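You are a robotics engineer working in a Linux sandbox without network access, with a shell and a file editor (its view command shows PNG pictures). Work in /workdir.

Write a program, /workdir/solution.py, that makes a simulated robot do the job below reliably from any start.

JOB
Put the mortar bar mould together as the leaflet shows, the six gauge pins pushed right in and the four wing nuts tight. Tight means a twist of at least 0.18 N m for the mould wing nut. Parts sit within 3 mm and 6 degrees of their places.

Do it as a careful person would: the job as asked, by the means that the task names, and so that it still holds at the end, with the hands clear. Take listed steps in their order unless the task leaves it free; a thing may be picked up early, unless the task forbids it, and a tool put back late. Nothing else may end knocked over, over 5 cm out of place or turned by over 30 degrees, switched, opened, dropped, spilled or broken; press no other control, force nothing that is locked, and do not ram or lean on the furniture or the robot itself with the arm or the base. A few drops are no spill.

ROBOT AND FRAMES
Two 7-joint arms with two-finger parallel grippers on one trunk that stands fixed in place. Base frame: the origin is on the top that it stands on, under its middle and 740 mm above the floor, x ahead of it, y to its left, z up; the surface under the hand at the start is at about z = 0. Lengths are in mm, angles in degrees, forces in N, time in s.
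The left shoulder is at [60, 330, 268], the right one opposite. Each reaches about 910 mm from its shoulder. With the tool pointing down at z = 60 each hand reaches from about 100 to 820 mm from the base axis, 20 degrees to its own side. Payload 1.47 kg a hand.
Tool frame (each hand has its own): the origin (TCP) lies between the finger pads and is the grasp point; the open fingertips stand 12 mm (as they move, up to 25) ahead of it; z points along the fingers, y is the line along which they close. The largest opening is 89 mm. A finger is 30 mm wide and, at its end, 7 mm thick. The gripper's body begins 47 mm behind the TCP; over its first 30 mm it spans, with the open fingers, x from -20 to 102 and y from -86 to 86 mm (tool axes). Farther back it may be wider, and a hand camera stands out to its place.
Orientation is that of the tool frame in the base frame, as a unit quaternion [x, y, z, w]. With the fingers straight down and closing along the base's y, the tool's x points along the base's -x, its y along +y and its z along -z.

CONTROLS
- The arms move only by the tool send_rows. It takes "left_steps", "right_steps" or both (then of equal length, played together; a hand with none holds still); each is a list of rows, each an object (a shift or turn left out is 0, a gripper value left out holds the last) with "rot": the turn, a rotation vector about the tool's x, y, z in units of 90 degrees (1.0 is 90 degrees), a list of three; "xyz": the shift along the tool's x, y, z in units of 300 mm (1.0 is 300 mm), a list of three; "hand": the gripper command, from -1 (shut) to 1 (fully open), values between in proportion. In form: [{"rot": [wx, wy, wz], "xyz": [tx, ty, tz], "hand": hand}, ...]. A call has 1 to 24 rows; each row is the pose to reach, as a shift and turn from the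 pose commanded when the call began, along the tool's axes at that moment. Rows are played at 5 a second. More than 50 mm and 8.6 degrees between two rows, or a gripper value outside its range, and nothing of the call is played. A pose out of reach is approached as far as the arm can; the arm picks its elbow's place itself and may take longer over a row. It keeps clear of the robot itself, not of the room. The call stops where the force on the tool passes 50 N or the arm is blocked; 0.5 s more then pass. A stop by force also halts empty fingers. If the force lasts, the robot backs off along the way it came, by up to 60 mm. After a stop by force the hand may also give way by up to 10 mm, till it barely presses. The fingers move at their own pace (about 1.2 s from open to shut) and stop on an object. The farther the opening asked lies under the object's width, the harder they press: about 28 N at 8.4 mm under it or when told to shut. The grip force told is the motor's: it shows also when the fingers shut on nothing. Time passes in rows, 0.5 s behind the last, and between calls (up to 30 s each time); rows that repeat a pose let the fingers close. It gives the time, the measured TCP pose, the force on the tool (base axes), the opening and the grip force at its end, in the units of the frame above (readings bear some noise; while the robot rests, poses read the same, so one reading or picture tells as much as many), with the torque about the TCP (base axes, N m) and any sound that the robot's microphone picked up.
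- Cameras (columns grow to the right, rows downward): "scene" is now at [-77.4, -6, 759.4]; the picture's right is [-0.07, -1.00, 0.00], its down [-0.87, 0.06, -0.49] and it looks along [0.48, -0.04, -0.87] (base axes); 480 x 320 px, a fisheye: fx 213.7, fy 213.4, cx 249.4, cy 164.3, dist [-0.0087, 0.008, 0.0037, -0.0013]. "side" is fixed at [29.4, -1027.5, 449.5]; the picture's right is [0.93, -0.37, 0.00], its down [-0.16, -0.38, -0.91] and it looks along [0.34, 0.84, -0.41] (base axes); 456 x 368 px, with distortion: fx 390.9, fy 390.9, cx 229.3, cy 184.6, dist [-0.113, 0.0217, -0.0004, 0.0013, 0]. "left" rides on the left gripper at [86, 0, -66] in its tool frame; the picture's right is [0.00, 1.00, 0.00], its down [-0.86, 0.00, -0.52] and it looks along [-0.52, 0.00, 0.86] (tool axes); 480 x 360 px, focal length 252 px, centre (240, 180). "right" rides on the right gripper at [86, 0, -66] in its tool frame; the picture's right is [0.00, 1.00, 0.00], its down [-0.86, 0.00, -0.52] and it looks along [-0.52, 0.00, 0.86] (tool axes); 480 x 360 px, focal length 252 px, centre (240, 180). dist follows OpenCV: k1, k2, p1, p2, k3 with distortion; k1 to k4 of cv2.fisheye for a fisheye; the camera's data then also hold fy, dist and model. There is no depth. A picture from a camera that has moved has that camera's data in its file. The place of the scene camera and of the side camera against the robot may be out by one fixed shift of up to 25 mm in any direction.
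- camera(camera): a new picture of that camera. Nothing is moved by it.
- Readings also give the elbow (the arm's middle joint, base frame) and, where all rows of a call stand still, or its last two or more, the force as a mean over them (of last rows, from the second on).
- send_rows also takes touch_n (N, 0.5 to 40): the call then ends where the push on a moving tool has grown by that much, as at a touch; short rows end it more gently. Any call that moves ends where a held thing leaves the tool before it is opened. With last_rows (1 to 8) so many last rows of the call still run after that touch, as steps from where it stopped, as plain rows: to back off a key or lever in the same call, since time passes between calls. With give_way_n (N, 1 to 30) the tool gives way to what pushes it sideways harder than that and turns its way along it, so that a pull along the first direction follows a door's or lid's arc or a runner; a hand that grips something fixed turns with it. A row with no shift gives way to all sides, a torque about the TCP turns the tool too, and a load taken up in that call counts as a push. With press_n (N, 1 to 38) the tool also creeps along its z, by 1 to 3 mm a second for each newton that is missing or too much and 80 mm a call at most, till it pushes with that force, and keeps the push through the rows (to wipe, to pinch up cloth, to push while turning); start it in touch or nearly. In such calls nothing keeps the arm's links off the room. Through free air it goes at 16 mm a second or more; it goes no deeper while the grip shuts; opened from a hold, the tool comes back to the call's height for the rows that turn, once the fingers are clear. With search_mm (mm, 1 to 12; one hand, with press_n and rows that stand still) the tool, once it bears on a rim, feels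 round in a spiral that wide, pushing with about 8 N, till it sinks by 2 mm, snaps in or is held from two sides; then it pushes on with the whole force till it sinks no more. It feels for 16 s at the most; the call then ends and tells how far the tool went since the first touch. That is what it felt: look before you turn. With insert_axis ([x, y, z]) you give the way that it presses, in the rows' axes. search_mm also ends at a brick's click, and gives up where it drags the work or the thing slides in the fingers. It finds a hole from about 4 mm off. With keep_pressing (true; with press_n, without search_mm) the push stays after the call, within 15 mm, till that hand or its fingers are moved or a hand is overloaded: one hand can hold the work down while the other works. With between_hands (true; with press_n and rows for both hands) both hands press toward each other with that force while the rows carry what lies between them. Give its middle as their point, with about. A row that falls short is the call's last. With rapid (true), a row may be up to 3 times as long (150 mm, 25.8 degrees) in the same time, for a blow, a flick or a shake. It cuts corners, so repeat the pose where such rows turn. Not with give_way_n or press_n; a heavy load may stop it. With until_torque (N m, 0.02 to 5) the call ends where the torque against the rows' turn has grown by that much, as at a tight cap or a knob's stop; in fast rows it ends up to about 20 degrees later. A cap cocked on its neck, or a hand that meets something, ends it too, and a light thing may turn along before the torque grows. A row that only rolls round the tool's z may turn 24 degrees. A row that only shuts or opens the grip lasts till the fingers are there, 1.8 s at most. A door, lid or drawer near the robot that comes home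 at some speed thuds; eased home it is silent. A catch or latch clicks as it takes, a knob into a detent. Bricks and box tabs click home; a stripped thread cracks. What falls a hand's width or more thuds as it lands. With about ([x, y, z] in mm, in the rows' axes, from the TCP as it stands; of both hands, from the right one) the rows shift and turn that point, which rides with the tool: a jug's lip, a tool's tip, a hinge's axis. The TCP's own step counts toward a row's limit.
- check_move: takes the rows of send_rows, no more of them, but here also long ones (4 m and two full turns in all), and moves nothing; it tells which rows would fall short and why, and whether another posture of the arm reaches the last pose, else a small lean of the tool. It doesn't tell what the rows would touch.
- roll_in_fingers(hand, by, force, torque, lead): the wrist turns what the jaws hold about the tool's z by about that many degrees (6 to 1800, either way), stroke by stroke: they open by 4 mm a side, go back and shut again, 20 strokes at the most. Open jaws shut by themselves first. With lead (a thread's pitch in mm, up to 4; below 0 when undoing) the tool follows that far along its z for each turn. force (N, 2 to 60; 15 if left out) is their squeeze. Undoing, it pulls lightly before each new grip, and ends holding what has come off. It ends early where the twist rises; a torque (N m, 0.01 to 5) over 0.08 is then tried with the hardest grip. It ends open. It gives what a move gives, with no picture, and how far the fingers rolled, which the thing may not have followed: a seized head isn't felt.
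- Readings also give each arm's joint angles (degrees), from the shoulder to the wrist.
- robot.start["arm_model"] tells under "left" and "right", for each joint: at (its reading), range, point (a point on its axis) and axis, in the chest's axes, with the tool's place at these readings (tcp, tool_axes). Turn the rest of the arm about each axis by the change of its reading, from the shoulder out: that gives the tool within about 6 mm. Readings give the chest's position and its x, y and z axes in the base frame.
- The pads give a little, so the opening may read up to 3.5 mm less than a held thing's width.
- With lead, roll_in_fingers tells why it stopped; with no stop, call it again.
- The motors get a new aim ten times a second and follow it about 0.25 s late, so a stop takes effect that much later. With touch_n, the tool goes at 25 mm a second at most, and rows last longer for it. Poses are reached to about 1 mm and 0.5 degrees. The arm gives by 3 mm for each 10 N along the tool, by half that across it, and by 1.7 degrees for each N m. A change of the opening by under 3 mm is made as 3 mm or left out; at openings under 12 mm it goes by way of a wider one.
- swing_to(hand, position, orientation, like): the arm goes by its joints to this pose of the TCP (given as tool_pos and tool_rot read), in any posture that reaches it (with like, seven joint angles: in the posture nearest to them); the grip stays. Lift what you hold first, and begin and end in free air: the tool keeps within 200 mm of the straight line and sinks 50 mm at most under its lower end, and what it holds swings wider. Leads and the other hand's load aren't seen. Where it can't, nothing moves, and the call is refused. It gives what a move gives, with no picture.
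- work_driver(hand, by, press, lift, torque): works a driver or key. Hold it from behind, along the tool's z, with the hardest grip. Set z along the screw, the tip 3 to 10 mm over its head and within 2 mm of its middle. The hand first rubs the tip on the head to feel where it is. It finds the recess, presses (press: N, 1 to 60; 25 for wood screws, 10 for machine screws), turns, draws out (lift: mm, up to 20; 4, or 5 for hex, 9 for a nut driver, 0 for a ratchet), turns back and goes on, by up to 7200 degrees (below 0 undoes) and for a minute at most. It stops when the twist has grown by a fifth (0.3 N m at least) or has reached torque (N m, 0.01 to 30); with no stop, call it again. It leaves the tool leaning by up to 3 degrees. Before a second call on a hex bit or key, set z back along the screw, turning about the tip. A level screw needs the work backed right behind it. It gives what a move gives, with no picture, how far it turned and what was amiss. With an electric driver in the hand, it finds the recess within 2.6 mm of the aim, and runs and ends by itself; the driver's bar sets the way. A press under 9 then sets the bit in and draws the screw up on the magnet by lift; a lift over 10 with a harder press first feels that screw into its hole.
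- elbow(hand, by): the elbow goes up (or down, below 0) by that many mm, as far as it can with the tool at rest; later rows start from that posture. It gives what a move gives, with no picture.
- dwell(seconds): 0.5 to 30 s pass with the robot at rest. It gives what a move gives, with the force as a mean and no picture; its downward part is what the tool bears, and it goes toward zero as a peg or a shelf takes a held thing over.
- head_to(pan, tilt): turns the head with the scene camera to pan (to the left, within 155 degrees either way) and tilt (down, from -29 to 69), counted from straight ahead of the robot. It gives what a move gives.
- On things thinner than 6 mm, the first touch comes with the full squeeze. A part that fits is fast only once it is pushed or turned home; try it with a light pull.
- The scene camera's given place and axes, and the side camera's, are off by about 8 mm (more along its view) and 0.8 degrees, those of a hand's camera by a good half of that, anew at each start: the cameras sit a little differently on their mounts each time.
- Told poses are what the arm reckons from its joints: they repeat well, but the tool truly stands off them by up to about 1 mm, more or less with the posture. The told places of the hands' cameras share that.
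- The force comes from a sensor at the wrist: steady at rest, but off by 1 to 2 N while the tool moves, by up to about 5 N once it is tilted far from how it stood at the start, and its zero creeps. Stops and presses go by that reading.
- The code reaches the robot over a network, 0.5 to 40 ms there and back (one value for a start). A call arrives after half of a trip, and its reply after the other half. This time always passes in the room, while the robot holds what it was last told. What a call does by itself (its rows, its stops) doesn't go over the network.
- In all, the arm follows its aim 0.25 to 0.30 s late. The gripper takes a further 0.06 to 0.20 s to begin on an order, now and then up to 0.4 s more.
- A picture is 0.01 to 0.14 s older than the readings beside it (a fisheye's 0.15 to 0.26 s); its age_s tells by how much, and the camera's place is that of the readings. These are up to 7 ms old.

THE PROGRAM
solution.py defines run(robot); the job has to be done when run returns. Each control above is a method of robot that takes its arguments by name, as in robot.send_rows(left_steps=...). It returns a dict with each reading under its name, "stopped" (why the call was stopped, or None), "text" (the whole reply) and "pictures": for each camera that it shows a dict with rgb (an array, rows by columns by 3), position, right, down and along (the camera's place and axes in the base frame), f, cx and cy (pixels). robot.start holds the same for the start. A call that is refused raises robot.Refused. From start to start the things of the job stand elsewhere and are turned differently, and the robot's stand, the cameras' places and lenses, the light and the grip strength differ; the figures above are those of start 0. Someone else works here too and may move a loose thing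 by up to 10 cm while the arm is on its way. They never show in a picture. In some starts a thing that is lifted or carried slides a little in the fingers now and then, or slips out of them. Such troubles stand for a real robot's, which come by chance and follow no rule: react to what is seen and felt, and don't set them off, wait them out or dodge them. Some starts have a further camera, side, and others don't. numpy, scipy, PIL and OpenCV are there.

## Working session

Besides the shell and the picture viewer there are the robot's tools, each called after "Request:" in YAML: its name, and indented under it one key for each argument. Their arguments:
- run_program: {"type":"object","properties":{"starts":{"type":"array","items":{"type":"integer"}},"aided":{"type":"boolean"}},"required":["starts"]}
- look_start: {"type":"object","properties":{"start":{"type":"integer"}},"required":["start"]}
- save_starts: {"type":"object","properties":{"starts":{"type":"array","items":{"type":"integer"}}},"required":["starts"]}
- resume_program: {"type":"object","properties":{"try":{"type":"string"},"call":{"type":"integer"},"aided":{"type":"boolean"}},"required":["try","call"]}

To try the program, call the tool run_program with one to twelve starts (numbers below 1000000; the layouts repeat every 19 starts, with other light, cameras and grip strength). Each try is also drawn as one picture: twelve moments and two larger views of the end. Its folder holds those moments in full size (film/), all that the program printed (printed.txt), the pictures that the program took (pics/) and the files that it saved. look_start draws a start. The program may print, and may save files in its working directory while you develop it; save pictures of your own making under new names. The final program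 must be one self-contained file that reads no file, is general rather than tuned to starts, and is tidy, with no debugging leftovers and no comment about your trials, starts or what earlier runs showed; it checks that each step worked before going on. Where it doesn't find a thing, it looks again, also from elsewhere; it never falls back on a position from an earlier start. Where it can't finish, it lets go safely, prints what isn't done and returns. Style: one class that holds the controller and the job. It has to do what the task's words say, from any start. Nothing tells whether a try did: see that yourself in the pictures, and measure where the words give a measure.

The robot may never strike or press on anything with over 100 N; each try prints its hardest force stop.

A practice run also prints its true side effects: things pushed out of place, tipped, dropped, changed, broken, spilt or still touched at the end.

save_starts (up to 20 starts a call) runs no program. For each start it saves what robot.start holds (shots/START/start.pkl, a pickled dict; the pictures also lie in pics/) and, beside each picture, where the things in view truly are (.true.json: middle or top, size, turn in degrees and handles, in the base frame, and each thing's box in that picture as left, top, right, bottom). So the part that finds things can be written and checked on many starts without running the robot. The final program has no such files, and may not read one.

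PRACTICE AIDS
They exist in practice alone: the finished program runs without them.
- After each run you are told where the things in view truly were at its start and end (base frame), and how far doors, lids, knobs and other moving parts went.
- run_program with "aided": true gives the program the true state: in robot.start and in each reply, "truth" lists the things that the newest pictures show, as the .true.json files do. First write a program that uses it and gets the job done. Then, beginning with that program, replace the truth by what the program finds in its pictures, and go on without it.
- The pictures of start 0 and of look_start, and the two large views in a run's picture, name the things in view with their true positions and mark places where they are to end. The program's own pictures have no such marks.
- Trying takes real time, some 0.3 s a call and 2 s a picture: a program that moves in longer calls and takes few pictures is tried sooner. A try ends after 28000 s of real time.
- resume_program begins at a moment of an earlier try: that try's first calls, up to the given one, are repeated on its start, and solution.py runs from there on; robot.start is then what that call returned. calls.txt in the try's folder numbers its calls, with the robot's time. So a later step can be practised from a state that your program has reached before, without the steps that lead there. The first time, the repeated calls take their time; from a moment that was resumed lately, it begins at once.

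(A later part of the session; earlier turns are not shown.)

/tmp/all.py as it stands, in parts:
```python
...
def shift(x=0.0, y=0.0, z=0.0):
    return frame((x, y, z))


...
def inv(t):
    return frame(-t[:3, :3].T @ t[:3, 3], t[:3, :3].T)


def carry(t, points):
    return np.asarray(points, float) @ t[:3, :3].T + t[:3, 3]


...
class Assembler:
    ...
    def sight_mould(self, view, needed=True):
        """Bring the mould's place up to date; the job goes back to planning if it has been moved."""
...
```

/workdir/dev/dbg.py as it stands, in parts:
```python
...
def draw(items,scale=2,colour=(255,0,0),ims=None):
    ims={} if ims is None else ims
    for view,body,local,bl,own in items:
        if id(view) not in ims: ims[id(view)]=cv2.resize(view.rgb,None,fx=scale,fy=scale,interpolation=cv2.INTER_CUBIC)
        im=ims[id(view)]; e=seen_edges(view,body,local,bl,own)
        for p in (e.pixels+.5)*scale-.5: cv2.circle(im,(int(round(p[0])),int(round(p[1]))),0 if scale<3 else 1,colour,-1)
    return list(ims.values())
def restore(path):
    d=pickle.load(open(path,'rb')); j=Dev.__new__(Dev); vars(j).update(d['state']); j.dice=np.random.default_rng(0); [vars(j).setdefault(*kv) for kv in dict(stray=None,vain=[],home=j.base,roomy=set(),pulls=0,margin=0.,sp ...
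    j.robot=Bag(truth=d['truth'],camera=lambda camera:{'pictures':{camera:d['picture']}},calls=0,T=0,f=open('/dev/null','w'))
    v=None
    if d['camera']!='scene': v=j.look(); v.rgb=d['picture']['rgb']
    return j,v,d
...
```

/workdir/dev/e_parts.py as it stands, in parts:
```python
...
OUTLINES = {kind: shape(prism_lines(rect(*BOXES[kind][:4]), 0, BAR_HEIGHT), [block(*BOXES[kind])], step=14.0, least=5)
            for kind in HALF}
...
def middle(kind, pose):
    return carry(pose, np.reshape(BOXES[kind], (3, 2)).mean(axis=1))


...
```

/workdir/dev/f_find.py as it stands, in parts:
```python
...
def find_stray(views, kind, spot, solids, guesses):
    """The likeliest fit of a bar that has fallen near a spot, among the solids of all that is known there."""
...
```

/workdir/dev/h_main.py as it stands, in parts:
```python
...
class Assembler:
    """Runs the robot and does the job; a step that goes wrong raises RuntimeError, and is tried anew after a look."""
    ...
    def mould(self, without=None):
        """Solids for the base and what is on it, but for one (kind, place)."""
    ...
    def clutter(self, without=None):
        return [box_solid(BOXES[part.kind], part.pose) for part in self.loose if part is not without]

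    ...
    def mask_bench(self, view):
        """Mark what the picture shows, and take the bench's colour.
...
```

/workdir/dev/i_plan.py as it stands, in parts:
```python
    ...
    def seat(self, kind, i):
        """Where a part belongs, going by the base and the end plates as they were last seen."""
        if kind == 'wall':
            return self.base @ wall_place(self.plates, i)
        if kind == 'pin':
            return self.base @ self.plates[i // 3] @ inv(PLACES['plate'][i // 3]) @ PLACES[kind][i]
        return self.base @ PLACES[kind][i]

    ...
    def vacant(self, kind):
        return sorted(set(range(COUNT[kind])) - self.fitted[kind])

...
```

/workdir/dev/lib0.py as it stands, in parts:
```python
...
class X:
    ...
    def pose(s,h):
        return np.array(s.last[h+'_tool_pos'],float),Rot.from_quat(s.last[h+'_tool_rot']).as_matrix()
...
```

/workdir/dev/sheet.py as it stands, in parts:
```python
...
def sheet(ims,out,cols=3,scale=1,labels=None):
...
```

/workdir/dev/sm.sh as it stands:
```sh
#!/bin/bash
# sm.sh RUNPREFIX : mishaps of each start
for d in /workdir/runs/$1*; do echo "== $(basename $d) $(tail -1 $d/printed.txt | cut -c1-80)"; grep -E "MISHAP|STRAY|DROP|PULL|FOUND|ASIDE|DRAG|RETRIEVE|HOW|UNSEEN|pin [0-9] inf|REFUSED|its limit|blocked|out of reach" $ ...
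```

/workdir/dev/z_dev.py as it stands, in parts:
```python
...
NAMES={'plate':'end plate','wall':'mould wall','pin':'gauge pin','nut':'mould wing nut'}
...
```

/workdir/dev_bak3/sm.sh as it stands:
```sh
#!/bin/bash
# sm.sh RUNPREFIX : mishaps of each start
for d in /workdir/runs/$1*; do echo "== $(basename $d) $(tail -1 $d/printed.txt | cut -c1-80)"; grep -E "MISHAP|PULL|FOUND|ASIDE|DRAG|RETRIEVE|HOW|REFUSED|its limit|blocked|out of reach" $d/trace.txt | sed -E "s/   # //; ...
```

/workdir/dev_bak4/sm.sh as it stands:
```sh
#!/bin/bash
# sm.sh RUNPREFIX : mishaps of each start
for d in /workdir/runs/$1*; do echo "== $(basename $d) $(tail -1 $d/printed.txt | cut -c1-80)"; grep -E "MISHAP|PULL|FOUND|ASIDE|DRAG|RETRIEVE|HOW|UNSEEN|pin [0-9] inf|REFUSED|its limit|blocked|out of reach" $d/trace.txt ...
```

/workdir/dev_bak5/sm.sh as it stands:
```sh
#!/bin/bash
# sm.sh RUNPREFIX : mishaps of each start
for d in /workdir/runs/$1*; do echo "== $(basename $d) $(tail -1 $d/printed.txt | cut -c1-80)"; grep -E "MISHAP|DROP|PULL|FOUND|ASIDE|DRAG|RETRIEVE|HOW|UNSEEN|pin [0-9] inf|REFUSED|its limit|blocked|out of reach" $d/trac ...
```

```bash
cd /workdir/dev; N=40 W=130 ./sm.sh 050
```

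```text
== 050_start69 Not done: 6 x pin not fitted, 4 x nut not fitted, pins not checked, 4 x nut not 
1 PULL right 3 [-18. -55. 0.] [ -9. -24.] 15 0 [57 t=84.7]
1 FOUND [311.6 173. ] 130.1 err[ -0.4 -0. -33. ] yaw0.1 tilt0 [99 t=162.7]
1 MISHAP the plate slipped out of the fingers) [travel, check_load]
1 STRAY plate [46. 64. 30.] up [ 0. -0. 1.] err[-0.7 -0.2 -2. ] yaw-0.2 tilt0 [124 t=204.7]
1 HOW right faces 0 34 [ 0. 0. 26.] 2.4 [124 t=204.7]
1 load plate 0.81 112 ASTRAY [-0.4 0.1 -1.1 0. 0. 0. ] [-0.4 0.1 -1.1 0. 0. 0. ] err[ 0.4 0.1 -0.5] yaw-0.2 tilt0
1 ASIDE plate True 1 [138 t=260.9]
1 load plate 0.82 112 ASTRAY [-0. 0. -0. 0. 0. 0.] same err[-0.3 0.8 -1.1] yaw0.2 tilt0
1 DROP plate over [159 t=296.1]
1 MISHAP dropped) [deliver, lower_bar]
1 STRAY plate [ 67. -74. 32.] up [-0. -0.25 0.97] err[-2.3 5. -0.7] yaw-0.2 tilt0 [172 t=311.5]
1 HOW right faces 0 22 [ 0. 0. 26.] 5.5 [172 t=311.5]
1 load plate 0.85 119 ASTRAY [-0.8 -0.3 -1. -0. 0.1 0. ] [-0.8 -0.3 -1. -0. 0.1 0. ] err[-1.2 -0.1 0.4] yaw-0.3 tilt14
1 ASIDE plate True 1 [184 t=365.0]
1 load plate 0.90 119 ASTRAY [ 0. -0. -0. -0. 0. 0.] same err[ 0.8 -0.5 0.1] yaw-0.0 tilt0
1 DROP wall over [282 t=538.8]
1 MISHAP dropped) [deliver, lower_bar]
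1 STRAY wall [-238. -117. 11.] up [0.01 0.85 0.53] err[ 59.7 -133. 6.4] yaw-83.9 tilt90 [295 t=556.9]
1 MISHAP the fallen wall cannot be got at) [rescue, plan_rescue, plan_rescue]
3 MISHAP the wall is not to be seen where it should lie) [rescue, sight_stray, sight_stray]
1 DRAG wall [407 t=755.9]
1 DROP wall line [437 t=798.0]
1 MISHAP dropped) [deliver, lower_bar]
1 STRAY wall [-2. 26. 51.] up [-0.25 -0. 0.97] err[-1.3 -1.7 -1.2] yaw-0.2 tilt15 [452 t=822.2]
1 HOW right faces 0 34 [ 0. 0. 26.] 2.9 [452 t=822.2]
1 load wall 0.64 67 ASTRAY [-0.8 -0.1 0.5 -0. -1.9 0.2] [-0.8 -0.1 0.5 -0. -1.9 0.2] err[ 0.2 -0.7 -1.1] yaw-0.4 tilt14
1 ASIDE wall True 1 [466 t=879.3]
1 load wall 0.66 64 ASTRAY [-0. -0.5 -0. -0. 0. -0.1] same err[ 0.2 0.1 -0.8] yaw0.1 tilt2
5 MISHAP the wall is not to be seen where it should lie) [rescue, sight_stray, sight_stray]
1 STRAY wall [ 0. -66. 42.] up [-0. -0.12 0.99] err[-7.5 -7.1 9.2] yaw-0.0 tilt0 [646 t=1176.5]
1 HOW left faces 0 34 [ 0. 0. 26.] 1.6 [646 t=1176.5]
1 load wall 0.50 106 ASTRAY [-0.8 -0.3 -0.3 0. -1.6 0.1] [-0.8 -0.3 -0.3 0. -1.6 0.1] err[-6.5 -3.5 17.7] yaw-1.4 tilt12
1 ASIDE wall True 1 [658 t=1223.2]
1 load wall 0.17 118 ASTRAY [ 0.9 0.7 0.6 0. -0.5 0.3] same err[ -1.2 -10.5 16.2] yaw-0.1 tilt8
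1 MISHAP the wall is not where it was) [grasp, locate]
1 DROP wall above [688 t=1273.7]
1 MISHAP dropped) [deliver, lower_bar]
1 STRAY wall [-16. 3. 53.] up [0.28 0. 0.96] err[-0.3 -0.2 -1.4] yaw-0.6 tilt16 [704 t=1296.9]
1 HOW right faces 0 34 [ 0. 0. 36.] 7.4 [704 t=1296.9]
1 load wall 0.76 75 ASTRAY [-1.3 0.3 0.1 0. -1.3 0. ] [-1.3 0.3 0.1 0. -1.3 0. ] err[ 1.4 -1.8 -1.7] yaw0.3 tilt16
== 050_start76 Not done: 6 x pin not fitted, 4 x nut not fitted, pins not checked, 4 x nut not 
1 DROP plate above [73 t=115.6]
1 MISHAP dropped) [deliver, lower_bar]
1 STRAY plate [ 65. -32. 32.] up [ 0. -0. 1.] err[ 0.6 0.1 -0.6] yaw-0.3 tilt0 [86 t=136.1]
1 HOW right faces 0 34 [ 0. -0. 26.] 2.1 [86 t=136.1]
1 load plate 0.76 143 ASTRAY [-0.3 -0.4 -0. -0. 0. 0. ] [-0.3 -0.4 -0. -0. 0. 0. ] err[ 1. 0.7 -0.6] yaw-0.6 tilt0
1 ASIDE plate True 1 [100 t=194.4]
1 load plate 0.92 139 ASTRAY [ 0. -0. -0. -0. -0. -0.1] same err[-0.4 0.5 -0.8] yaw0.1 tilt0
1 DROP wall near [232 t=431.4]
1 MISHAP dropped) [deliver, lower_bar]
1 STRAY wall [-20. -42. 54.] up [0.29 0. 0.96] err[ 1.4 0.1 -1.4] yaw-0.3 tilt17 [245 t=450.1]
1 HOW right faces 15 34 [ 0. -0. 36.] 7.0 [245 t=450.1]
1 load wall 0.81 57 ASTRAY [-1.4 -0. 0.1 -0. -0. 0. ] [-1.4 -0. 0.1 -0. -0. 0. ] err[ 0.6 -0.6 -0.7] yaw-0.3 tilt16
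1 ASIDE wall True 1 [257 t=499.4]
1 load wall 0.93 58 ASTRAY [ 0. -0.3 0. -0. 0. 0. ] same err[ 0.5 0.6 -0.6] yaw-0.1 tilt0
1 DROP wall near [314 t=597.5]
1 MISHAP dropped) [deliver, lower_bar]
1 STRAY wall [-85. 170. 4.] up [-0. 1. 0.] err[-1.5 0.2 -1.5] yaw-0.2 tilt90 [326 t=615.8]
1 HOW left edges 0 58 [ 0. 0. 20.] 14.2 [326 t=615.8]
1 load wall 0.80 118 ASTRAY [-0.6 -0.2 -0.9 0. 0. -0. ] [-0.6 -0.2 -0.9 0. 0. -0. ] err[-0.3 -0.1 -0.9] yaw-0.4 tilt90
1 ASIDE wall True 1 [340 t=670.3]
1 load wall 0.87 119 ASTRAY [-0. -0. 0. 0. 0. 0.] same err[-0.6 -0.3 -1.3] yaw-13.7 tilt90
1 STRAY wall [195. 60. 82.] up [1. 0. 0.] err[-0.3 0. -1.1] yaw10.5 tilt90 [364 t=711.0]
1 HOW right faces -30 34 [-0. -0. 26.] 3.2 [364 t=711.0]
1 load wall 0.86 66 ASTRAY [-1.2 0.2 0.7 0. -0.2 0.1] [-1.2 0.2 0.7 0. -0.2 0.1] err[ 0.6 -0. -2.8] yaw15.9 tilt90
1 ASIDE wall True 1 [377 t=763.8]
1 load wall 0.89 66 ASTRAY [ 0.1 0.1 -0.4 0. 0. 0. ] [ 0.1 0.1 -0.4 0. 0. 0. ] err[ 2. 0.7 -0.5] yaw0.1 tilt0
1 DROP wall near [437 t=861.4]
1 MISHAP dropped) [deliver, lower_bar]
1 STRAY wall [-44. 71. 43.] up [-0.3 0.96 0. ] err[ 0.4 1.6 -2.3] yaw-0.8 tilt98 [449 t=877.3]
1 HOW right edges 0 58 [ 0. 0. 20.] 9.8 [449 t=877.3]
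1 load wall 0.71 126 ASTRAY [-1.9 -0.2 0.4 -0. -0. 0.1] [-1.9 -0.2 0.4 -0. -0. 0.1] err[ 0.7 -0.7 -1.2] yaw0.0 tilt98
1 ASIDE wall True 1 [461 t=927.3]
1 load wall 0.71 126 ASTRAY [ 0. -0.1 -0. -0. -0. 0. ] same err[-0.9 0.5 -1.9] yaw-50.4 tilt90
2 MISHAP the wall is not to be seen where it should lie) [rescue, sight_stray, sight_stray]
1 STRAY wall [233. 64. 81.] up [ 1. -0. 0.] err[ 1. 0.9 -1.6] yaw-74.6 tilt90 [503 t=1003.4]
1 HOW left faces -15 34 [-0. -0. 26.] 2.8 [503 t=1003.4]
1 load wall 0.83 117 ASTRAY [0.7 0.4 1.4 0. 0.5 0.1] [0.7 0.4 1.4 0. 0.5 0.1] err[-0.7 -0. -1.2] yaw-42.2 tilt90
1 ASIDE wall True 1 [515 t=1050.6]
1 load wall 0.81 112 ASTRAY [-0. 0.2 -0. -0. -0. -0.1] same err[-1.5 1.8 -0.2] yaw-0.1 tilt0
== 050_start79 Not done: 6 x pin not fitted, 4 x nut not fitted, pins not checked, 4 x nut not 
1 DROP plate in [67 t=108.8]
1 MISHAP dropped) [deliver, lower_bar]
1 STRAY plate [86. 0. 31.] up [ 0. -0. 1.] err[ 0.4 -0.1 -0.9] yaw0.2 tilt0 [80 t=127.9]
1 DROP wall near [172 t=301.6]
1 MISHAP dropped) [deliver, lower_bar]
1 STRAY wall [-23. 79. 45.] up [-0.36 0.93 0. ] err[ 0.9 0.2 -1.8] yaw-0.5 tilt90 [184 t=319.1]
1 HOW left edges 0 58 [ 0. 0. 20.] 9.6 [184 t=319.1]
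1 load wall 0.77 110 ASTRAY [-1.3 -0. 0.4 0. -0.1 0. ] [-1.3 -0. 0.4 0. -0.1 0. ] err[ 0.8 0.4 -1.3] yaw-0.4 tilt90
1 ASIDE wall True 1 [196 t=372.0]
1 load wall 0.86 110 ASTRAY [-0. 0.1 0. 0. 0. -0.1] same err[-0.4 -1. -0.8] yaw66.4 tilt90
1 STRAY wall [-207. 137. 81.] up [-1. -0.01 0.01] err[ 0.3 -0.4 -2.5] yaw40.6 tilt90 [218 t=415.8]
1 HOW left faces 15 34 [ 0. -0. 26.] 3.1 [218 t=415.8]
1 load wall 0.34 60 ASTRAY [ 0.1 0.4 0. 0. 0. -0. ] same err[ 0.5 -2.1 -2. ] yaw26.3 tilt90
1 ASIDE wall True 1 [232 t=468.3]
1 load wall 0.59 57 ASTRAY [-0. 0.2 0. 0. -0. -0. ] same err[-0.8 0.5 0.9] yaw0.1 tilt1
1 DROP wall near [287 t=561.9]
1 MISHAP dropped) [deliver, lower_bar]
1 STRAY wall [ 2. 50. 15.] up [-0.01 1. 0. ] err[ 0.6 -0.1 -2.3] yaw-0.0 tilt90 [300 t=578.8]
1 HOW right edges 0 58 [ 0. 0. 20.] 12.3 [300 t=578.8]
1 load wall 0.90 112 ASTRAY [-0.2 -0. -1.3 -0. -0.2 -0.1] [-0.2 -0. -1.3 -0. -0.2 -0.1] err[ 0.3 -0.4 -1.1] yaw0.3 tilt90
1 ASIDE wall True 1 [312 t=627.5]
1 load wall 0.95 113 ASTRAY [-0. 0.1 -0. 0. -0. 0. ] same err[ 0. -0.6 -1.9] yaw2.4 tilt90
1 STRAY wall [ -74. -248. 80.] up [-1. -0. 0.] err[-0.6 -0.7 -2.8] yaw42.2 tilt90 [335 t=672.0]
1 HOW right faces 15 34 [ 0. -0. 26.] 2.3 [335 t=672.0]
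1 load wall 0.78 55 ASTRAY [ 0.1 0.4 0.1 0. -0. 0.1] [ 0.1 0.4 0.1 0. -0. 0.1] err[-0.4 -1.4 -2.9] yaw34.8 tilt90
1 ASIDE wall True 1 [349 t=728.7]
1 load wall 0.95 55 ASTRAY [-2.6 0.1 -0.1 0. 0.2 0. ] [-2.6 0.1 -0.1 0. 0.2 0. ] err[-0.3 -0. -0.8] yaw0.1 tilt180
1 DROP wall over [405 t=829.2]
1 MISHAP dropped) [deliver, lower_bar]
1 STRAY wall [ 3. -1. 51.] up [ 0.26 -0. 0.97] err[-0.8 0.3 -1.6] yaw-0.3 tilt15 [418 t=847.8]
1 HOW left faces -15 34 [ 0. 0. 36.] 8.5 [418 t=847.8]
1 load wall 0.83 108 ASTRAY [-0.8 0. -1.8 -0. 0.1 -0. ] [-0.8 0. -1.8 -0. 0.1 -0. ] err[ 0. -0.7 -0.8] yaw-0.2 tilt15
1 ASIDE wall True 1 [430 t=899.6]
1 load wall 0.93 109 ASTRAY [ 0.1 -0. 0.3 -0. 0.2 -0. ] [ 0.1 -0. 0.3 -0. 0.2 -0. ] err[ 0.5 0.6 -0.1] yaw0.1 tilt0
== 050_start80 Not done: 6 x pin not fitted, 4 x nut not fitted, pins not checked, 4 x nut not 
1 DROP plate line [60 t=89.2]
1 MISHAP dropped) [deliver, lower_bar]
1 STRAY plate [-85. 0. 32.] up [-0. -0. 1.] err[-0.5 0. -0.2] yaw0.1 tilt0 [74 t=107.8]
1 DROP wall line [165 t=275.1]
1 MISHAP dropped) [deliver, lower_bar]
1 STRAY wall [ -0. -50. 50.] up [-0.05 -1. 0. ] err[-23.6 -6.7 18. ] yaw0.2 tilt0 [178 t=292.1]
1 HOW left edges -15 58 [-24. 0. 20.] 24.4 [178 t=292.1]
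1 MISHAP the wall was not caught) [rescue, free_bar]
1 STRAY wall [ 0. -24. 30.] up [-0. 0. 1.] err[ 1.2 -2.6 -2.2] yaw0.2 tilt0 [198 t=331.1]
1 DROP wall in [218 t=369.2]
1 MISHAP dropped) [deliver, lower_bar]
1 STRAY wall [-0. 75. 72.] up [-0.01 0. 1. ] err[ 0.7 -0.4 -0.9] yaw-0.5 tilt2 [231 t=388.2]
1 HOW right faces 0 34 [ 0. 0. 26.] 0.6 [231 t=388.2]
1 load wall 0.96 66 ASTRAY [-0.7 -0.1 -0.3 -0. 0. -0.1] [-0.7 -0.1 -0.3 -0. 0. -0.1] err[ 0.9 -1.3 0. ] yaw-0.4 tilt1
1 ASIDE wall True 1 [243 t=438.9]
1 load wall 0.88 66 ASTRAY [-0. -0.1 0. -0. 0. 0. ] same err[ 1.8 -0.2 0.2] yaw0.2 tilt1
1 MISHAP the wall did not go in) [lower_bar, lower_bar]
1 DROP wall over [312 t=563.5]
1 MISHAP dropped) [deliver, lower_bar]
1 STRAY wall [-1. 69. 51.] up [-0.24 0. 0.97] err[-0.1 0.3 -1.6] yaw-0.2 tilt15 [326 t=581.7]
1 HOW right faces 0 34 [ 0. -0. 26.] 1.1 [326 t=581.7]
1 load wall 0.70 70 ASTRAY [ 0.3 0.1 -0.5 0. 0. 0.1] [ 0.3 0.1 -0.5 0. 0. 0.1] err[-0.2 1.9 -0.9] yaw-0.1 tilt15
1 ASIDE wall True 1 [338 t=633.0]
1 load wall 0.63 71 ASTRAY [ 0. -0. 0. -0. -0. 0.] same err[ 3.4 -0.7 -1.5] yaw0.2 tilt1
== 050_start81 Not done: 2 x wall not fitted, 6 x pin not fitted, 4 x nut not fitted, pins not 
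1 PULL left 3 [58. 4. 0.] [32. 16.] -13 0 [51 t=77.4]
1 FOUND [318.6 255.3] 5.5 err[ 0.6 0.3 -33. ] yaw0.5 tilt0 [90 t=152.2]
1 DROP plate above [105 t=182.0]
1 MISHAP dropped) [deliver, lower_bar]
1 STRAY plate [ 63. -31. 30.] up [0. 0. 1.] err[ 0.8 0. -2.1] yaw-0.4 tilt0 [122 t=207.4]
1 HOW right faces 0 34 [ 0. -0. 26.] 0.6 [122 t=207.4]
1 load plate 0.78 150 ASTRAY [-0.3 -0. -1.5 0. 0.1 0.1] [-0.3 -0. -1.5 0. 0.1 0.1] err[ 0.7 -0.1 -0.3] yaw-0.6 tilt0
1 ASIDE plate True 1 [134 t=262.0]
1 load plate 0.85 151 ASTRAY [ 0. -0.1 -0. -0. 0. -0. ] same err[ 0.8 -0.3 -0.7] yaw0.1 tilt0
1 DROP wall above [229 t=441.3]
1 MISHAP dropped) [deliver, lower_bar]
1 STRAY wall [ 13. -52. 53.] up [0.27 0.01 0.96] err[ 0.4 0.1 -1.8] yaw0.2 tilt16 [242 t=456.4]
1 HOW right faces 0 34 [ 0. 0. 26.] 1.4 [242 t=456.4]
1 load wall 0.76 77 ASTRAY [ 0. 0.3 0.2 0. -3.5 0.2] [ 0. 0.3 0.2 0. -3.5 0.2] err[-0.2 -0.6 -1.1] yaw0.1 tilt16
1 ASIDE wall True 1 [255 t=510.7]
1 load wall 0.48 73 ASTRAY [-0. 0.4 -0. 0. -0. -0. ] same err[ 0.9 -0.7 -1.4] yaw0.4 tilt4
1 DROP wall over [345 t=676.4]
1 MISHAP dropped) [deliver, lower_bar]
1 STRAY wall [ 49. 136. 3.] up [0.01 1. 0. ] err[ 0.1 -0. -2.1] yaw-0.3 tilt90 [357 t=694.9]
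1 MISHAP the fallen wall cannot be got at) [rescue, plan_rescue, plan_rescue]
1 STRAY wall [ 49. 138. 3.] up [0.01 1. 0. ] err[ 0.5 -0.1 -2.1] yaw-0.5 tilt90 [370 t=719.5]
1 MISHAP the fallen wall cannot be got at) [rescue, plan_rescue, plan_rescue]
1 STRAY wall [ 49. 136. 3.] up [0. 1. 0.] err[ 0.6 -0.5 -2.4] yaw-0.5 tilt90 [382 t=737.6]
1 MISHAP the fallen wall cannot be got at) [rescue, plan_rescue, plan_rescue]
1 STRAY wall [ 49. 138. 3.] up [-0. 1. 0.] err[ 1. -0.2 -1.9] yaw-0.5 tilt90 [394 t=758.5]
1 MISHAP the fallen wall cannot be got at) [rescue, plan_rescue, plan_rescue]
1 STRAY wall [ 49. 137. 3.] up [-0. -1. 0.] err[ 0.3 -0.2 -2.1] yaw-0.4 tilt90 [406 t=779.5]
1 MISHAP the fallen wall cannot be got at) [rescue, plan_rescue, plan_rescue]
1 STRAY wall [ 49. 138. 3.] up [0.01 1. 0. ] err[ 0.7 0.2 -2.2] yaw-0.5 tilt90 [418 t=801.0]
1 MISHAP the fallen wall cannot be got at) [rescue, plan_rescue, plan_rescue]
1 STRAY wall [ 49. 137. 3.] up [-0. 1. 0.] err[ 0.6 0. -1.9] yaw-0.5 tilt90 [429 t=822.1]
1 MISHAP the fallen wall cannot be got at) [rescue, plan_rescue, plan_rescue]
1 STRAY wall [ 49. 138. 3.] up [0.01 1. 0. ] err[ 0.8 0.1 -2. ] yaw-0.5 tilt90 [441 t=842.8]
1 MISHAP the fallen wall cannot be got at) [rescue, plan_rescue, plan_rescue]
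1 STRAY wall [ 49. 137. 3.] up [-0.01 1. 0. ] err[ 0.6 -0.3 -2.4] yaw-0.6 tilt90 [453 t=863.2]
1 MISHAP the fallen wall cannot be got at) [rescue, plan_rescue, plan_rescue]
1 STRAY wall [ 48. 138. 3.] up [0. 1. 0.] err[ 0.6 -0.1 -2. ] yaw-0.4 tilt90 [465 t=885.6]
1 MISHAP the fallen wall cannot be got at) [rescue, plan_rescue, plan_rescue]
1 STRAY wall [ 49. 137. 4.] up [-0. 1. 0.] err[ 0.4 -0.2 -2. ] yaw-0.5 tilt90 [477 t=906.1]
1 MISHAP the fallen wall cannot be got at) [rescue, plan_rescue, plan_rescue]
== 050_start82 Not done: 6 x pin not fitted, 4 x nut not fitted, pins not checked, 4 x nut not 
1 ASIDE plate False 1 [94 t=157.2]
1 DROP plate in [118 t=202.2]
1 MISHAP dropped) [deliver, lower_bar]
1 STRAY plate [86. 0. 31.] up [ 0. -0. 1.] err[ 0.1 -0.3 -0.9] yaw0.5 tilt0 [132 t=223.1]
1 DROP wall over [147 t=256.3]
1 MISHAP dropped) [deliver, lower_bar]
1 STRAY wall [ 15. -39. 39.] up [-0.26 0.97 0. ] err[-0.3 -0.1 -0.2] yaw-0.1 tilt93 [162 t=277.2]
1 HOW right edges 0 58 [ 0. 0. 20.] 10.9 [162 t=277.2]
1 load wall 0.78 119 ASTRAY [-0.9 0.1 0.6 0. -0. 0. ] [-0.9 0.1 0.6 0. -0. 0. ] err[ 0.7 -0.3 -0.6] yaw-0.5 tilt93
1 ASIDE wall True 1 [176 t=333.9]
1 load wall 0.88 119 ASTRAY [-1. -0.1 0.3 0. 0.2 -0.1] [-1. -0.1 0.3 0. 0.2 -0.1] err[ 0.1 -0.8 -1.6] yaw8.8 tilt90
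1 STRAY wall [ 355. -115. 81.] up [-1. -0. 0.] err[ 0.7 0. -1.7] yaw-87.5 tilt90 [196 t=373.3]
1 HOW left faces -15 34 [ 0. 0. 26.] 3.2 [196 t=373.3]
1 load wall 0.74 120 ASTRAY [ 0.7 -0.2 0.6 0. 0.2 -0. ] [ 0.7 -0.2 0.6 0. 0.2 -0. ] err[ 0.4 -0.1 -0.4] yaw-67.4 tilt90
1 ASIDE wall True 1 [209 t=426.3]
1 load wall 0.89 120 ASTRAY [ 0. -0. 0. 0. -0. 0.] same err[ 1.4 1.1 -0.4] yaw0.0 tilt1
1 DROP wall line [298 t=579.1]
1 MISHAP dropped) [deliver, lower_bar]
1 STRAY wall [ 1. 74. 51.] up [ 0.25 -0. 0.97] err[ 0.1 -0.2 -0.6] yaw0.3 tilt15 [311 t=595.4]
1 HOW left faces 0 34 [ 0. -0. 26.] 1.2 [311 t=595.4]
1 load wall 0.89 76 ASTRAY [-0.9 0.5 -0.6 0. 1.1 -0. ] [-0.9 0.5 -0.6 0. 1.1 -0. ] err[0.1 0.9 0.5] yaw0.1 tilt15
1 ASIDE wall True 1 [324 t=649.3]
1 load wall 0.86 78 ASTRAY [ 0.3 -0.1 0.7 -0. -0.7 -0.1] [ 0.3 -0.1 0.7 -0. -0.7 -0.1] err[ 0.3 0.4 -0.8] yaw0.0 tilt1
1 DROP wall line [380 t=747.6]
1 MISHAP dropped) [deliver, lower_bar]
1 STRAY wall [ -0. -60. 56.] up [-0. 1. 0.] err[-0.1 0.4 -1.6] yaw0.3 tilt90 [395 t=772.4]
1 HOW left edges 0 58 [ 0. 0. 20.] 12.5 [395 t=772.4]
1 load wall 0.79 111 ASTRAY [-0.8 -0.2 -1. -0. -0.2 -0.1] [-0.8 -0.2 -1. -0. -0.2 -0.1] err[ 0.2 0.6 -0.8] yaw0.5 tilt90
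1 ASIDE wall True 1 [407 t=822.2]
1 load wall 0.81 113 ASTRAY [-0. 0.1 -0. -0. -0. 0.2] same err[-0.6 -0.2 -0.6] yaw32.7 tilt90
1 STRAY wall [ 314. -193. 81.] up [-1. -0. 0.] err[-0.1 0.3 -1.8] yaw17.3 tilt90 [427 t=858.8]
1 HOW right faces 30 34 [-0. 0. 26.] 4.1 [427 t=858.8]
1 load wall 0.87 84 ASTRAY [ 1.4 -0.2 0.2 0. -0. 0. ] [ 1.4 -0.2 0.2 0. -0. 0. ] err[ 1.8 -1.4 1.7] yaw-67.3 tilt90
1 ASIDE wall True 1 [439 t=911.9]
1 load wall 0.80 102 ASTRAY [-0.1 0.7 -0. -0. -0. 0.1] [-0.1 0.7 -0. -0. -0. 0.1] err[1.9 0.8 1.2] yaw0.0 tilt0
```

```bash
cd /workdir/dev; cat > t42.py <<'EOF'
"replay sight_stray triples: t42.py RUNPREFIX [k...]"
from dbg import *
def triples(prefix):
    out=[]
    for f in sorted(glob.glob(f'/workdir/runs/{prefix}*/trace.txt')):
        ns=[]
        for l in open(f):
            if ' camera ' in l and 'sight_stray' in l: ns.append(int(l.split()[3][1:]))
            elif '# STRAY' in l or 'MISHAP' in l:
                if len(ns)==3: out.append((f[14:-10],ns))
                ns=[]
    return out
def load(run,ns):
    V=[]
    for n in ns:
        j,v,d=restore(f'/workdir/runs/{run}/v{n:03d}.pkl'); Assembler.sight_mould(j,v,False); j.mask_bench(v); V.append(v)
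    return j,V,d
if __name__=='__main__':
    sel=list(map(int,sys.argv[2:])); ims=[]
    for k,(run,ns) in enumerate(triples(sys.argv[1])):
        if sel and k not in sel: continue
        if not sel and (run,k%4)>('050_start81',0) and run=='050_start81' and ns[0]>60: continue
        j,V,d=load(run,ns); s=j.stray; kind=s.kind
        f=j.fit_stray(V,s.spot) if hasattr(j,'fit_stray') else find_stray(V,kind,s.spot,j.mould(('plate',None))+j.clutter(),s.guesses+[j.seat(kind,i) for i in j.vacant(kind)])
        L=[t for t in d['truth'] or [] if t['name']==NAMES[kind]]
        if f is None: print(k,run[4:],ns[0],'none')
        else:
            m=middle(kind,f.pose); t=min(L,key=lambda t:np.linalg.norm(np.array(t['centre'])-m)) if L else dict(centre=m+99,tilt=0)
            e=np.linalg.norm(m-t['centre']); print(k,run[4:],ns[0],f'{f.score:.2f} ev {f.evidence:.0f} n {f.count} err {e:.1f}',*((carry(inv(j.base),m).round(),f.pose[2,:3].round(2),'<<<') if e>4 or sel else ()),flush=True)
        if sel: ims+=draw([(v,OUTLINES[kind],inv(v.camera)@(f.pose if f else shift(z=9999)),[],False) for v in V],1)
    if sel: sheet(ims,'/workdir/pics/s.png',3,1)
EOF
timeout 570 python3 t42.py 050
```

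```text
0 start69 23 0.86 ev 619 n 1161 err 2.1
1 start69 32 0.76 ev 363 n 996 err 5.6 [ 67. -74.  32.] [ 0.   -0.25 -0.97] <<<
2 start69 61 0.60 ev 90 n 459 err 145.9 [-238. -117.   11.] [-0.01  0.85 -0.53] <<<
3 start69 64 0.57 ev 177 n 509 err 145.3 [-240. -120.    5.] [-0.04  1.   -0.  ] <<<
4 start69 67 0.56 ev 167 n 468 err 190.0 [-243.  -34.   10.] [-0.01 -1.   -0.  ] <<<
5 start69 70 0.43 ev 107 n 547 err 146.4 [-238. -116.   11.] [-0.    0.85  0.53] <<<
6 start69 101 0.73 ev 239 n 450 err 2.4
7 start69 134 0.46 ev 113 n 411 err 14.3 [ -0. -65.  43.] [-0.  0.  1.] <<<
8 start69 137 0.45 ev 118 n 533 err 29.2 [ 2. 39. 58.] [ 0.01 -1.   -0.  ] <<<
9 start69 140 0.57 ev 157 n 404 err 249.0 [-248.   44.   10.] [-0. -1.  0.] <<<
10 start69 157 0.50 ev 128 n 380 err 19.8 [-2. 81. 50.] [0.01 0.   1.  ] <<<
11 start69 160 0.55 ev 84 n 555 err 35.1 [-1. 43. 62.] [-0.   -0.99  0.15] <<<
12 start69 163 0.48 ev 35 n 454 err 36.4 [-7. 52. 61.] [-0.   -0.97  0.23] <<<
13 start69 174 0.86 ev 334 n 526 err 1.4
14 start76 22 0.86 ev 572 n 1043 err 0.8
15 start76 61 0.90 ev 345 n 512 err 2.0
16 start76 79 0.73 ev 271 n 545 err 2.1
17 start76 84 0.92 ev 347 n 498 err 1.2
18 start76 102 0.67 ev 232 n 521 err 2.8
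19 start76 107 0.79 ev 144 n 137 err 29.7 [-5. -1. 48.] [ 0.06 -1.   -0.  ] <<<
20 start76 110 0.49 ev 127 n 401 err 99.8 [ 97. -19.  33.] [ 0.  0. -1.] <<<
21 start76 113 0.72 ev 175 n 541 err 2.1
22 start79 19 0.84 ev 559 n 1077 err 1.0
23 start79 45 0.82 ev 334 n 578 err 2.0
24 start79 50 0.86 ev 287 n 426 err 2.6
25 start79 68 0.96 ev 287 n 349 err 2.3
26 start79 73 0.85 ev 283 n 429 err 2.9
27 start79 91 0.80 ev 270 n 447 err 1.8
28 start80 18 0.68 ev 364 n 994 err 0.6
29 start80 44 0.89 ev 256 n 336 err 30.4 [ -0. -50.  50.] [ 0.05 -1.   -0.  ] <<<
30 start80 47 0.99 ev 228 n 234 err 3.6
31 start80 54 0.73 ev 245 n 474 err 1.2
32 start80 74 0.74 ev 247 n 456 err 1.7
33 start81 21 0.83 ev 531 n 1017 err 2.2
34 start81 50 0.94 ev 340 n 465 err 1.9
36 start81 80 0.94 ev 341 n 466 err 2.2
40 start81 92 0.91 ev 349 n 507 err 2.3
44 start81 104 0.95 ev 343 n 464 err 2.0
48 start81 116 0.88 ev 350 n 538 err 2.6
52 start81 128 0.88 ev 350 n 537 err 2.4
56 start81 140 0.95 ev 371 n 514 err 2.0
60 start81 152 0.85 ev 336 n 545 err 2.4
64 start81 164 0.87 ev 342 n 536 err 1.8
68 start81 176 0.95 ev 385 n 534 err 2.3
72 start81 188 0.96 ev 346 n 461 err 2.1
74 start82 30 0.93 ev 617 n 992 err 0.9
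75 start82 37 0.86 ev 331 n 526 err 0.3
76 start82 42 0.94 ev 328 n 440 err 1.8
77 start82 69 0.98 ev 330 n 413 err 0.6
78 start82 87 0.84 ev 301 n 477 err 1.6
79 start82 92 0.86 ev 329 n 521 err 1.8
```

```bash
cd /workdir; ls; ls dev; wc -l dev/*.py | tail -40; ls runs | tail -30
```

```text
dev
dev_bak1
dev_bak2
dev_bak3
dev_bak4
dev_bak5
pics
runs
shots
solution.py
start0
sum.txt
tools_sum.py
a_geom.py
b_shape.py
c_fit.py
crop.py
ctx.sh
d_arm.py
dbg.py
e1.py
e2.py
e3.py
e4.py
e5.py
e6.py
e7.py
e_parts.py
ed.py
f_find.py
g_holds.py
h_main.py
i_plan.py
i_see.py
i_work.py
i_xfit.py
i_yjob.py
leaf.npy
leaflets.pkl
lib0.py
lib1.py
m1.py
m10.py
m2.py
m3.py
m4.py
m5.py
m6.py
m7.py
m8.py
m9.py
mk.py
mk.sh
o1.txt
o2.txt
r1.py
r2.py
r3.py
r4.py
r5.py
r6.py
r7.py
r8.py
r9.py
rbar.py
rdrop.py
res.sh
rf.py
rnut.py
rsm.py
s1.py
sheet.py
sm.sh
t1.py
t10.py
t11.py
t12.py
t13.py
t14.py
t15.py
t16.py
t17.py
t18.py
t19.py
t2.py
t20.py
t21.py
t22.py
t23.py
t24.py
t25.py
t26.py
t27.py
t28.py
t29.py
t3.py
t30.py
t31.py
t32.py
t33.py
t34.py
t35.py
t36.py
t37.py
t38.py
t39.py
t4.py
t40.py
t41.py
t42.py
t4lib.py
t5.py
t6.py
t7.py
t8.py
t9.py
tr.sh
v.py
w.py
w2.py
x.py
z_dev.py
    17 dev/t18.py
    14 dev/t19.py
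    16 dev/t2.py
    15 dev/t20.py
    20 dev/t21.py
    12 dev/t22.py
    14 dev/t23.py
    17 dev/t24.py
    17 dev/t25.py
    12 dev/t26.py
    12 dev/t27.py
    19 dev/t28.py
     7 dev/t29.py
    10 dev/t3.py
     7 dev/t30.py
    17 dev/t31.py
    22 dev/t32.py
    15 dev/t33.py
    11 dev/t34.py
    12 dev/t35.py
    20 dev/t36.py
    11 dev/t37.py
    15 dev/t38.py
    20 dev/t39.py
    43 dev/t4.py
    23 dev/t40.py
    19 dev/t41.py
    31 dev/t42.py
    14 dev/t4lib.py
    19 dev/t5.py
     9 dev/t6.py
     6 dev/t7.py
    12 dev/t8.py
    12 dev/t9.py
    19 dev/v.py
    12 dev/w.py
    12 dev/w2.py
    11 dev/x.py
    92 dev/z_dev.py
  4720 total
047_start3
047_start7
048_start57
048_start58
048_start59
048_start60
048_start61
048_start62
048_start63
048_start64
048_start65
048_start66
048_start67
048_start68
049_start69
049_start70
049_start71
049_start72
049_start73
049_start74
049_start75
049_start76
049_start77
049_start78
050_start69
050_start76
050_start79
050_start80
050_start81
050_start82
```

```bash
cd /workdir/dev; cat mk.sh; cat sm.sh; cat t42.py; cat ed.py; cat dbg.py
```

```text
#!/bin/bash
cd /workdir/dev; python3 mk.py $1
#!/bin/bash
# sm.sh RUNPREFIX : mishaps of each start
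for d in /workdir/runs/$1*; do echo "== $(basename $d) $(tail -1 $d/printed.txt | cut -c1-80)"; grep -E "MISHAP|STRAY|DROP|PULL|FOUND|ASIDE|DRAG|RETRIEVE|HOW|UNSEEN|pin [0-9] inf|REFUSED|its limit|blocked|out of reach" $d/trace.txt | sed -E "s/   # //; s/ real=[0-9]+//; s/'//g; s/ +/ /g; s/RuntimeError\(//; s/\[(advance|fit_next|pick_up).*, (\w+, \w+)\]/[\2]/; s/F \[.*\] w / /" | cut -c1-${W:-150} | uniq -c | sed 's/^ *//' | head -${N:-24}; done
"replay sight_stray triples: t42.py RUNPREFIX [k...]"
from dbg import *
def triples(prefix):
    out=[]
    for f in sorted(glob.glob(f'/workdir/runs/{prefix}*/trace.txt')):
        ns=[]
        for l in open(f):
            if ' camera ' in l and 'sight_stray' in l: ns.append(int(l.split()[3][1:]))
            elif '# STRAY' in l or 'MISHAP' in l:
                if len(ns)==3: out.append((f[14:-10],ns))
                ns=[]
    return out
def load(run,ns):
    V=[]
    for n in ns:
        j,v,d=restore(f'/workdir/runs/{run}/v{n:03d}.pkl'); Assembler.sight_mould(j,v,False); j.mask_bench(v); V.append(v)
    return j,V,d
if __name__=='__main__':
    sel=list(map(int,sys.argv[2:])); ims=[]
    for k,(run,ns) in enumerate(triples(sys.argv[1])):
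        if sel and k not in sel: continue
        if not sel and (run,k%4)>('050_start81',0) and run=='050_start81' and ns[0]>60: continue
        j,V,d=load(run,ns); s=j.stray; kind=s.kind
        f=j.fit_stray(V,s.spot) if hasattr(j,'fit_stray') else find_stray(V,kind,s.spot,j.mould(('plate',None))+j.clutter(),s.guesses+[j.seat(kind,i) for i in j.vacant(kind)])
        L=[t for t in d['truth'] or [] if t['name']==NAMES[kind]]
        if f is None: print(k,run[4:],ns[0],'none')
        else:
            m=middle(kind,f.pose); t=min(L,key=lambda t:np.linalg.norm(np.array(t['centre'])-m)) if L else dict(centre=m+99,tilt=0)
            e=np.linalg.norm(m-t['centre']); print(k,run[4:],ns[0],f'{f.score:.2f} ev {f.evidence:.0f} n {f.count} err {e:.1f}',*((carry(inv(j.base),m).round(),f.pose[2,:3].round(2),'<<<') if e>4 or sel else ()),flush=True)
        if sel: ims+=draw([(v,OUTLINES[kind],inv(v.camera)@(f.pose if f else shift(z=9999)),[],False) for v in V],1)
    if sel: sheet(ims,'/workdir/pics/s.png',3,1)
def sub(f,a,b,n=1):
    s=open(f).read(); assert s.count(a)>=1,(f,a); open(f,'w').write(s.replace(a,b) if n==0 else s.replace(a,b,n))
def cut(f,a,b,new):
    s=open(f).read(); i=s.index(a); k=s.index(b,i) if b else len(s); open(f,'w').write(s[:i]+new+s[k:])
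import pickle,sys,glob,os,time,json
sys.path.insert(0,'/workdir/dev')
from sheet import sheet
SRC=''.join(open(f).read() for f in sorted(glob.glob('/workdir/dev/[a-i]_*.py'))+['/workdir/dev/z_dev.py']); open('/tmp/all.py','w').write(SRC)
exec(compile(SRC,'/tmp/all.py','exec'))
np.set_printoptions(precision=2,suppress=True,linewidth=200)
S=lambda s:pickle.load(open(f'/workdir/shots/{s}/start.pkl','rb'))
def draw(items,scale=2,colour=(255,0,0),ims=None):
    ims={} if ims is None else ims
    for view,body,local,bl,own in items:
        if id(view) not in ims: ims[id(view)]=cv2.resize(view.rgb,None,fx=scale,fy=scale,interpolation=cv2.INTER_CUBIC)
        im=ims[id(view)]; e=seen_edges(view,body,local,bl,own)
        for p in (e.pixels+.5)*scale-.5: cv2.circle(im,(int(round(p[0])),int(round(p[1]))),0 if scale<3 else 1,colour,-1)
    return list(ims.values())
def restore(path):
    d=pickle.load(open(path,'rb')); j=Dev.__new__(Dev); vars(j).update(d['state']); j.dice=np.random.default_rng(0); [vars(j).setdefault(*kv) for kv in dict(stray=None,vain=[],home=j.base,roomy=set(),pulls=0,margin=0.,spills=[j.base[:3,3]] if j.base is not None else [],barren=[],hunts=0,set_backs={h:np.eye(4) for h in HANDS},tints={h:(.3,5.) for h in HANDS}).items()]; [vars(p).setdefault("odd",bool(getattr(p,"floor",0))) for p in j.loose]
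    j.robot=Bag(truth=d['truth'],camera=lambda camera:{'pictures':{camera:d['picture']}},calls=0,T=0,f=open('/dev/null','w'))
    v=None
    if d['camera']!='scene': v=j.look(); v.rgb=d['picture']['rgb']
    return j,v,d
def shots(run,word=''):
    out=[]
    for p in sorted(glob.glob(f'/workdir/runs/{run}/v*.pkl')):
        if word in ' '.join(pickle.load(open(p,'rb'))['where']): out.append(p)
    return out
def layout(s):
    "all true things of a layout"
    T={}
    for f in glob.glob(f'/workdir/shots/{s%19}/pics/*.true.json'):
        for t in json.load(open(f))['things']: T[tuple(t['centre'])]=t
    return list(T.values())
```

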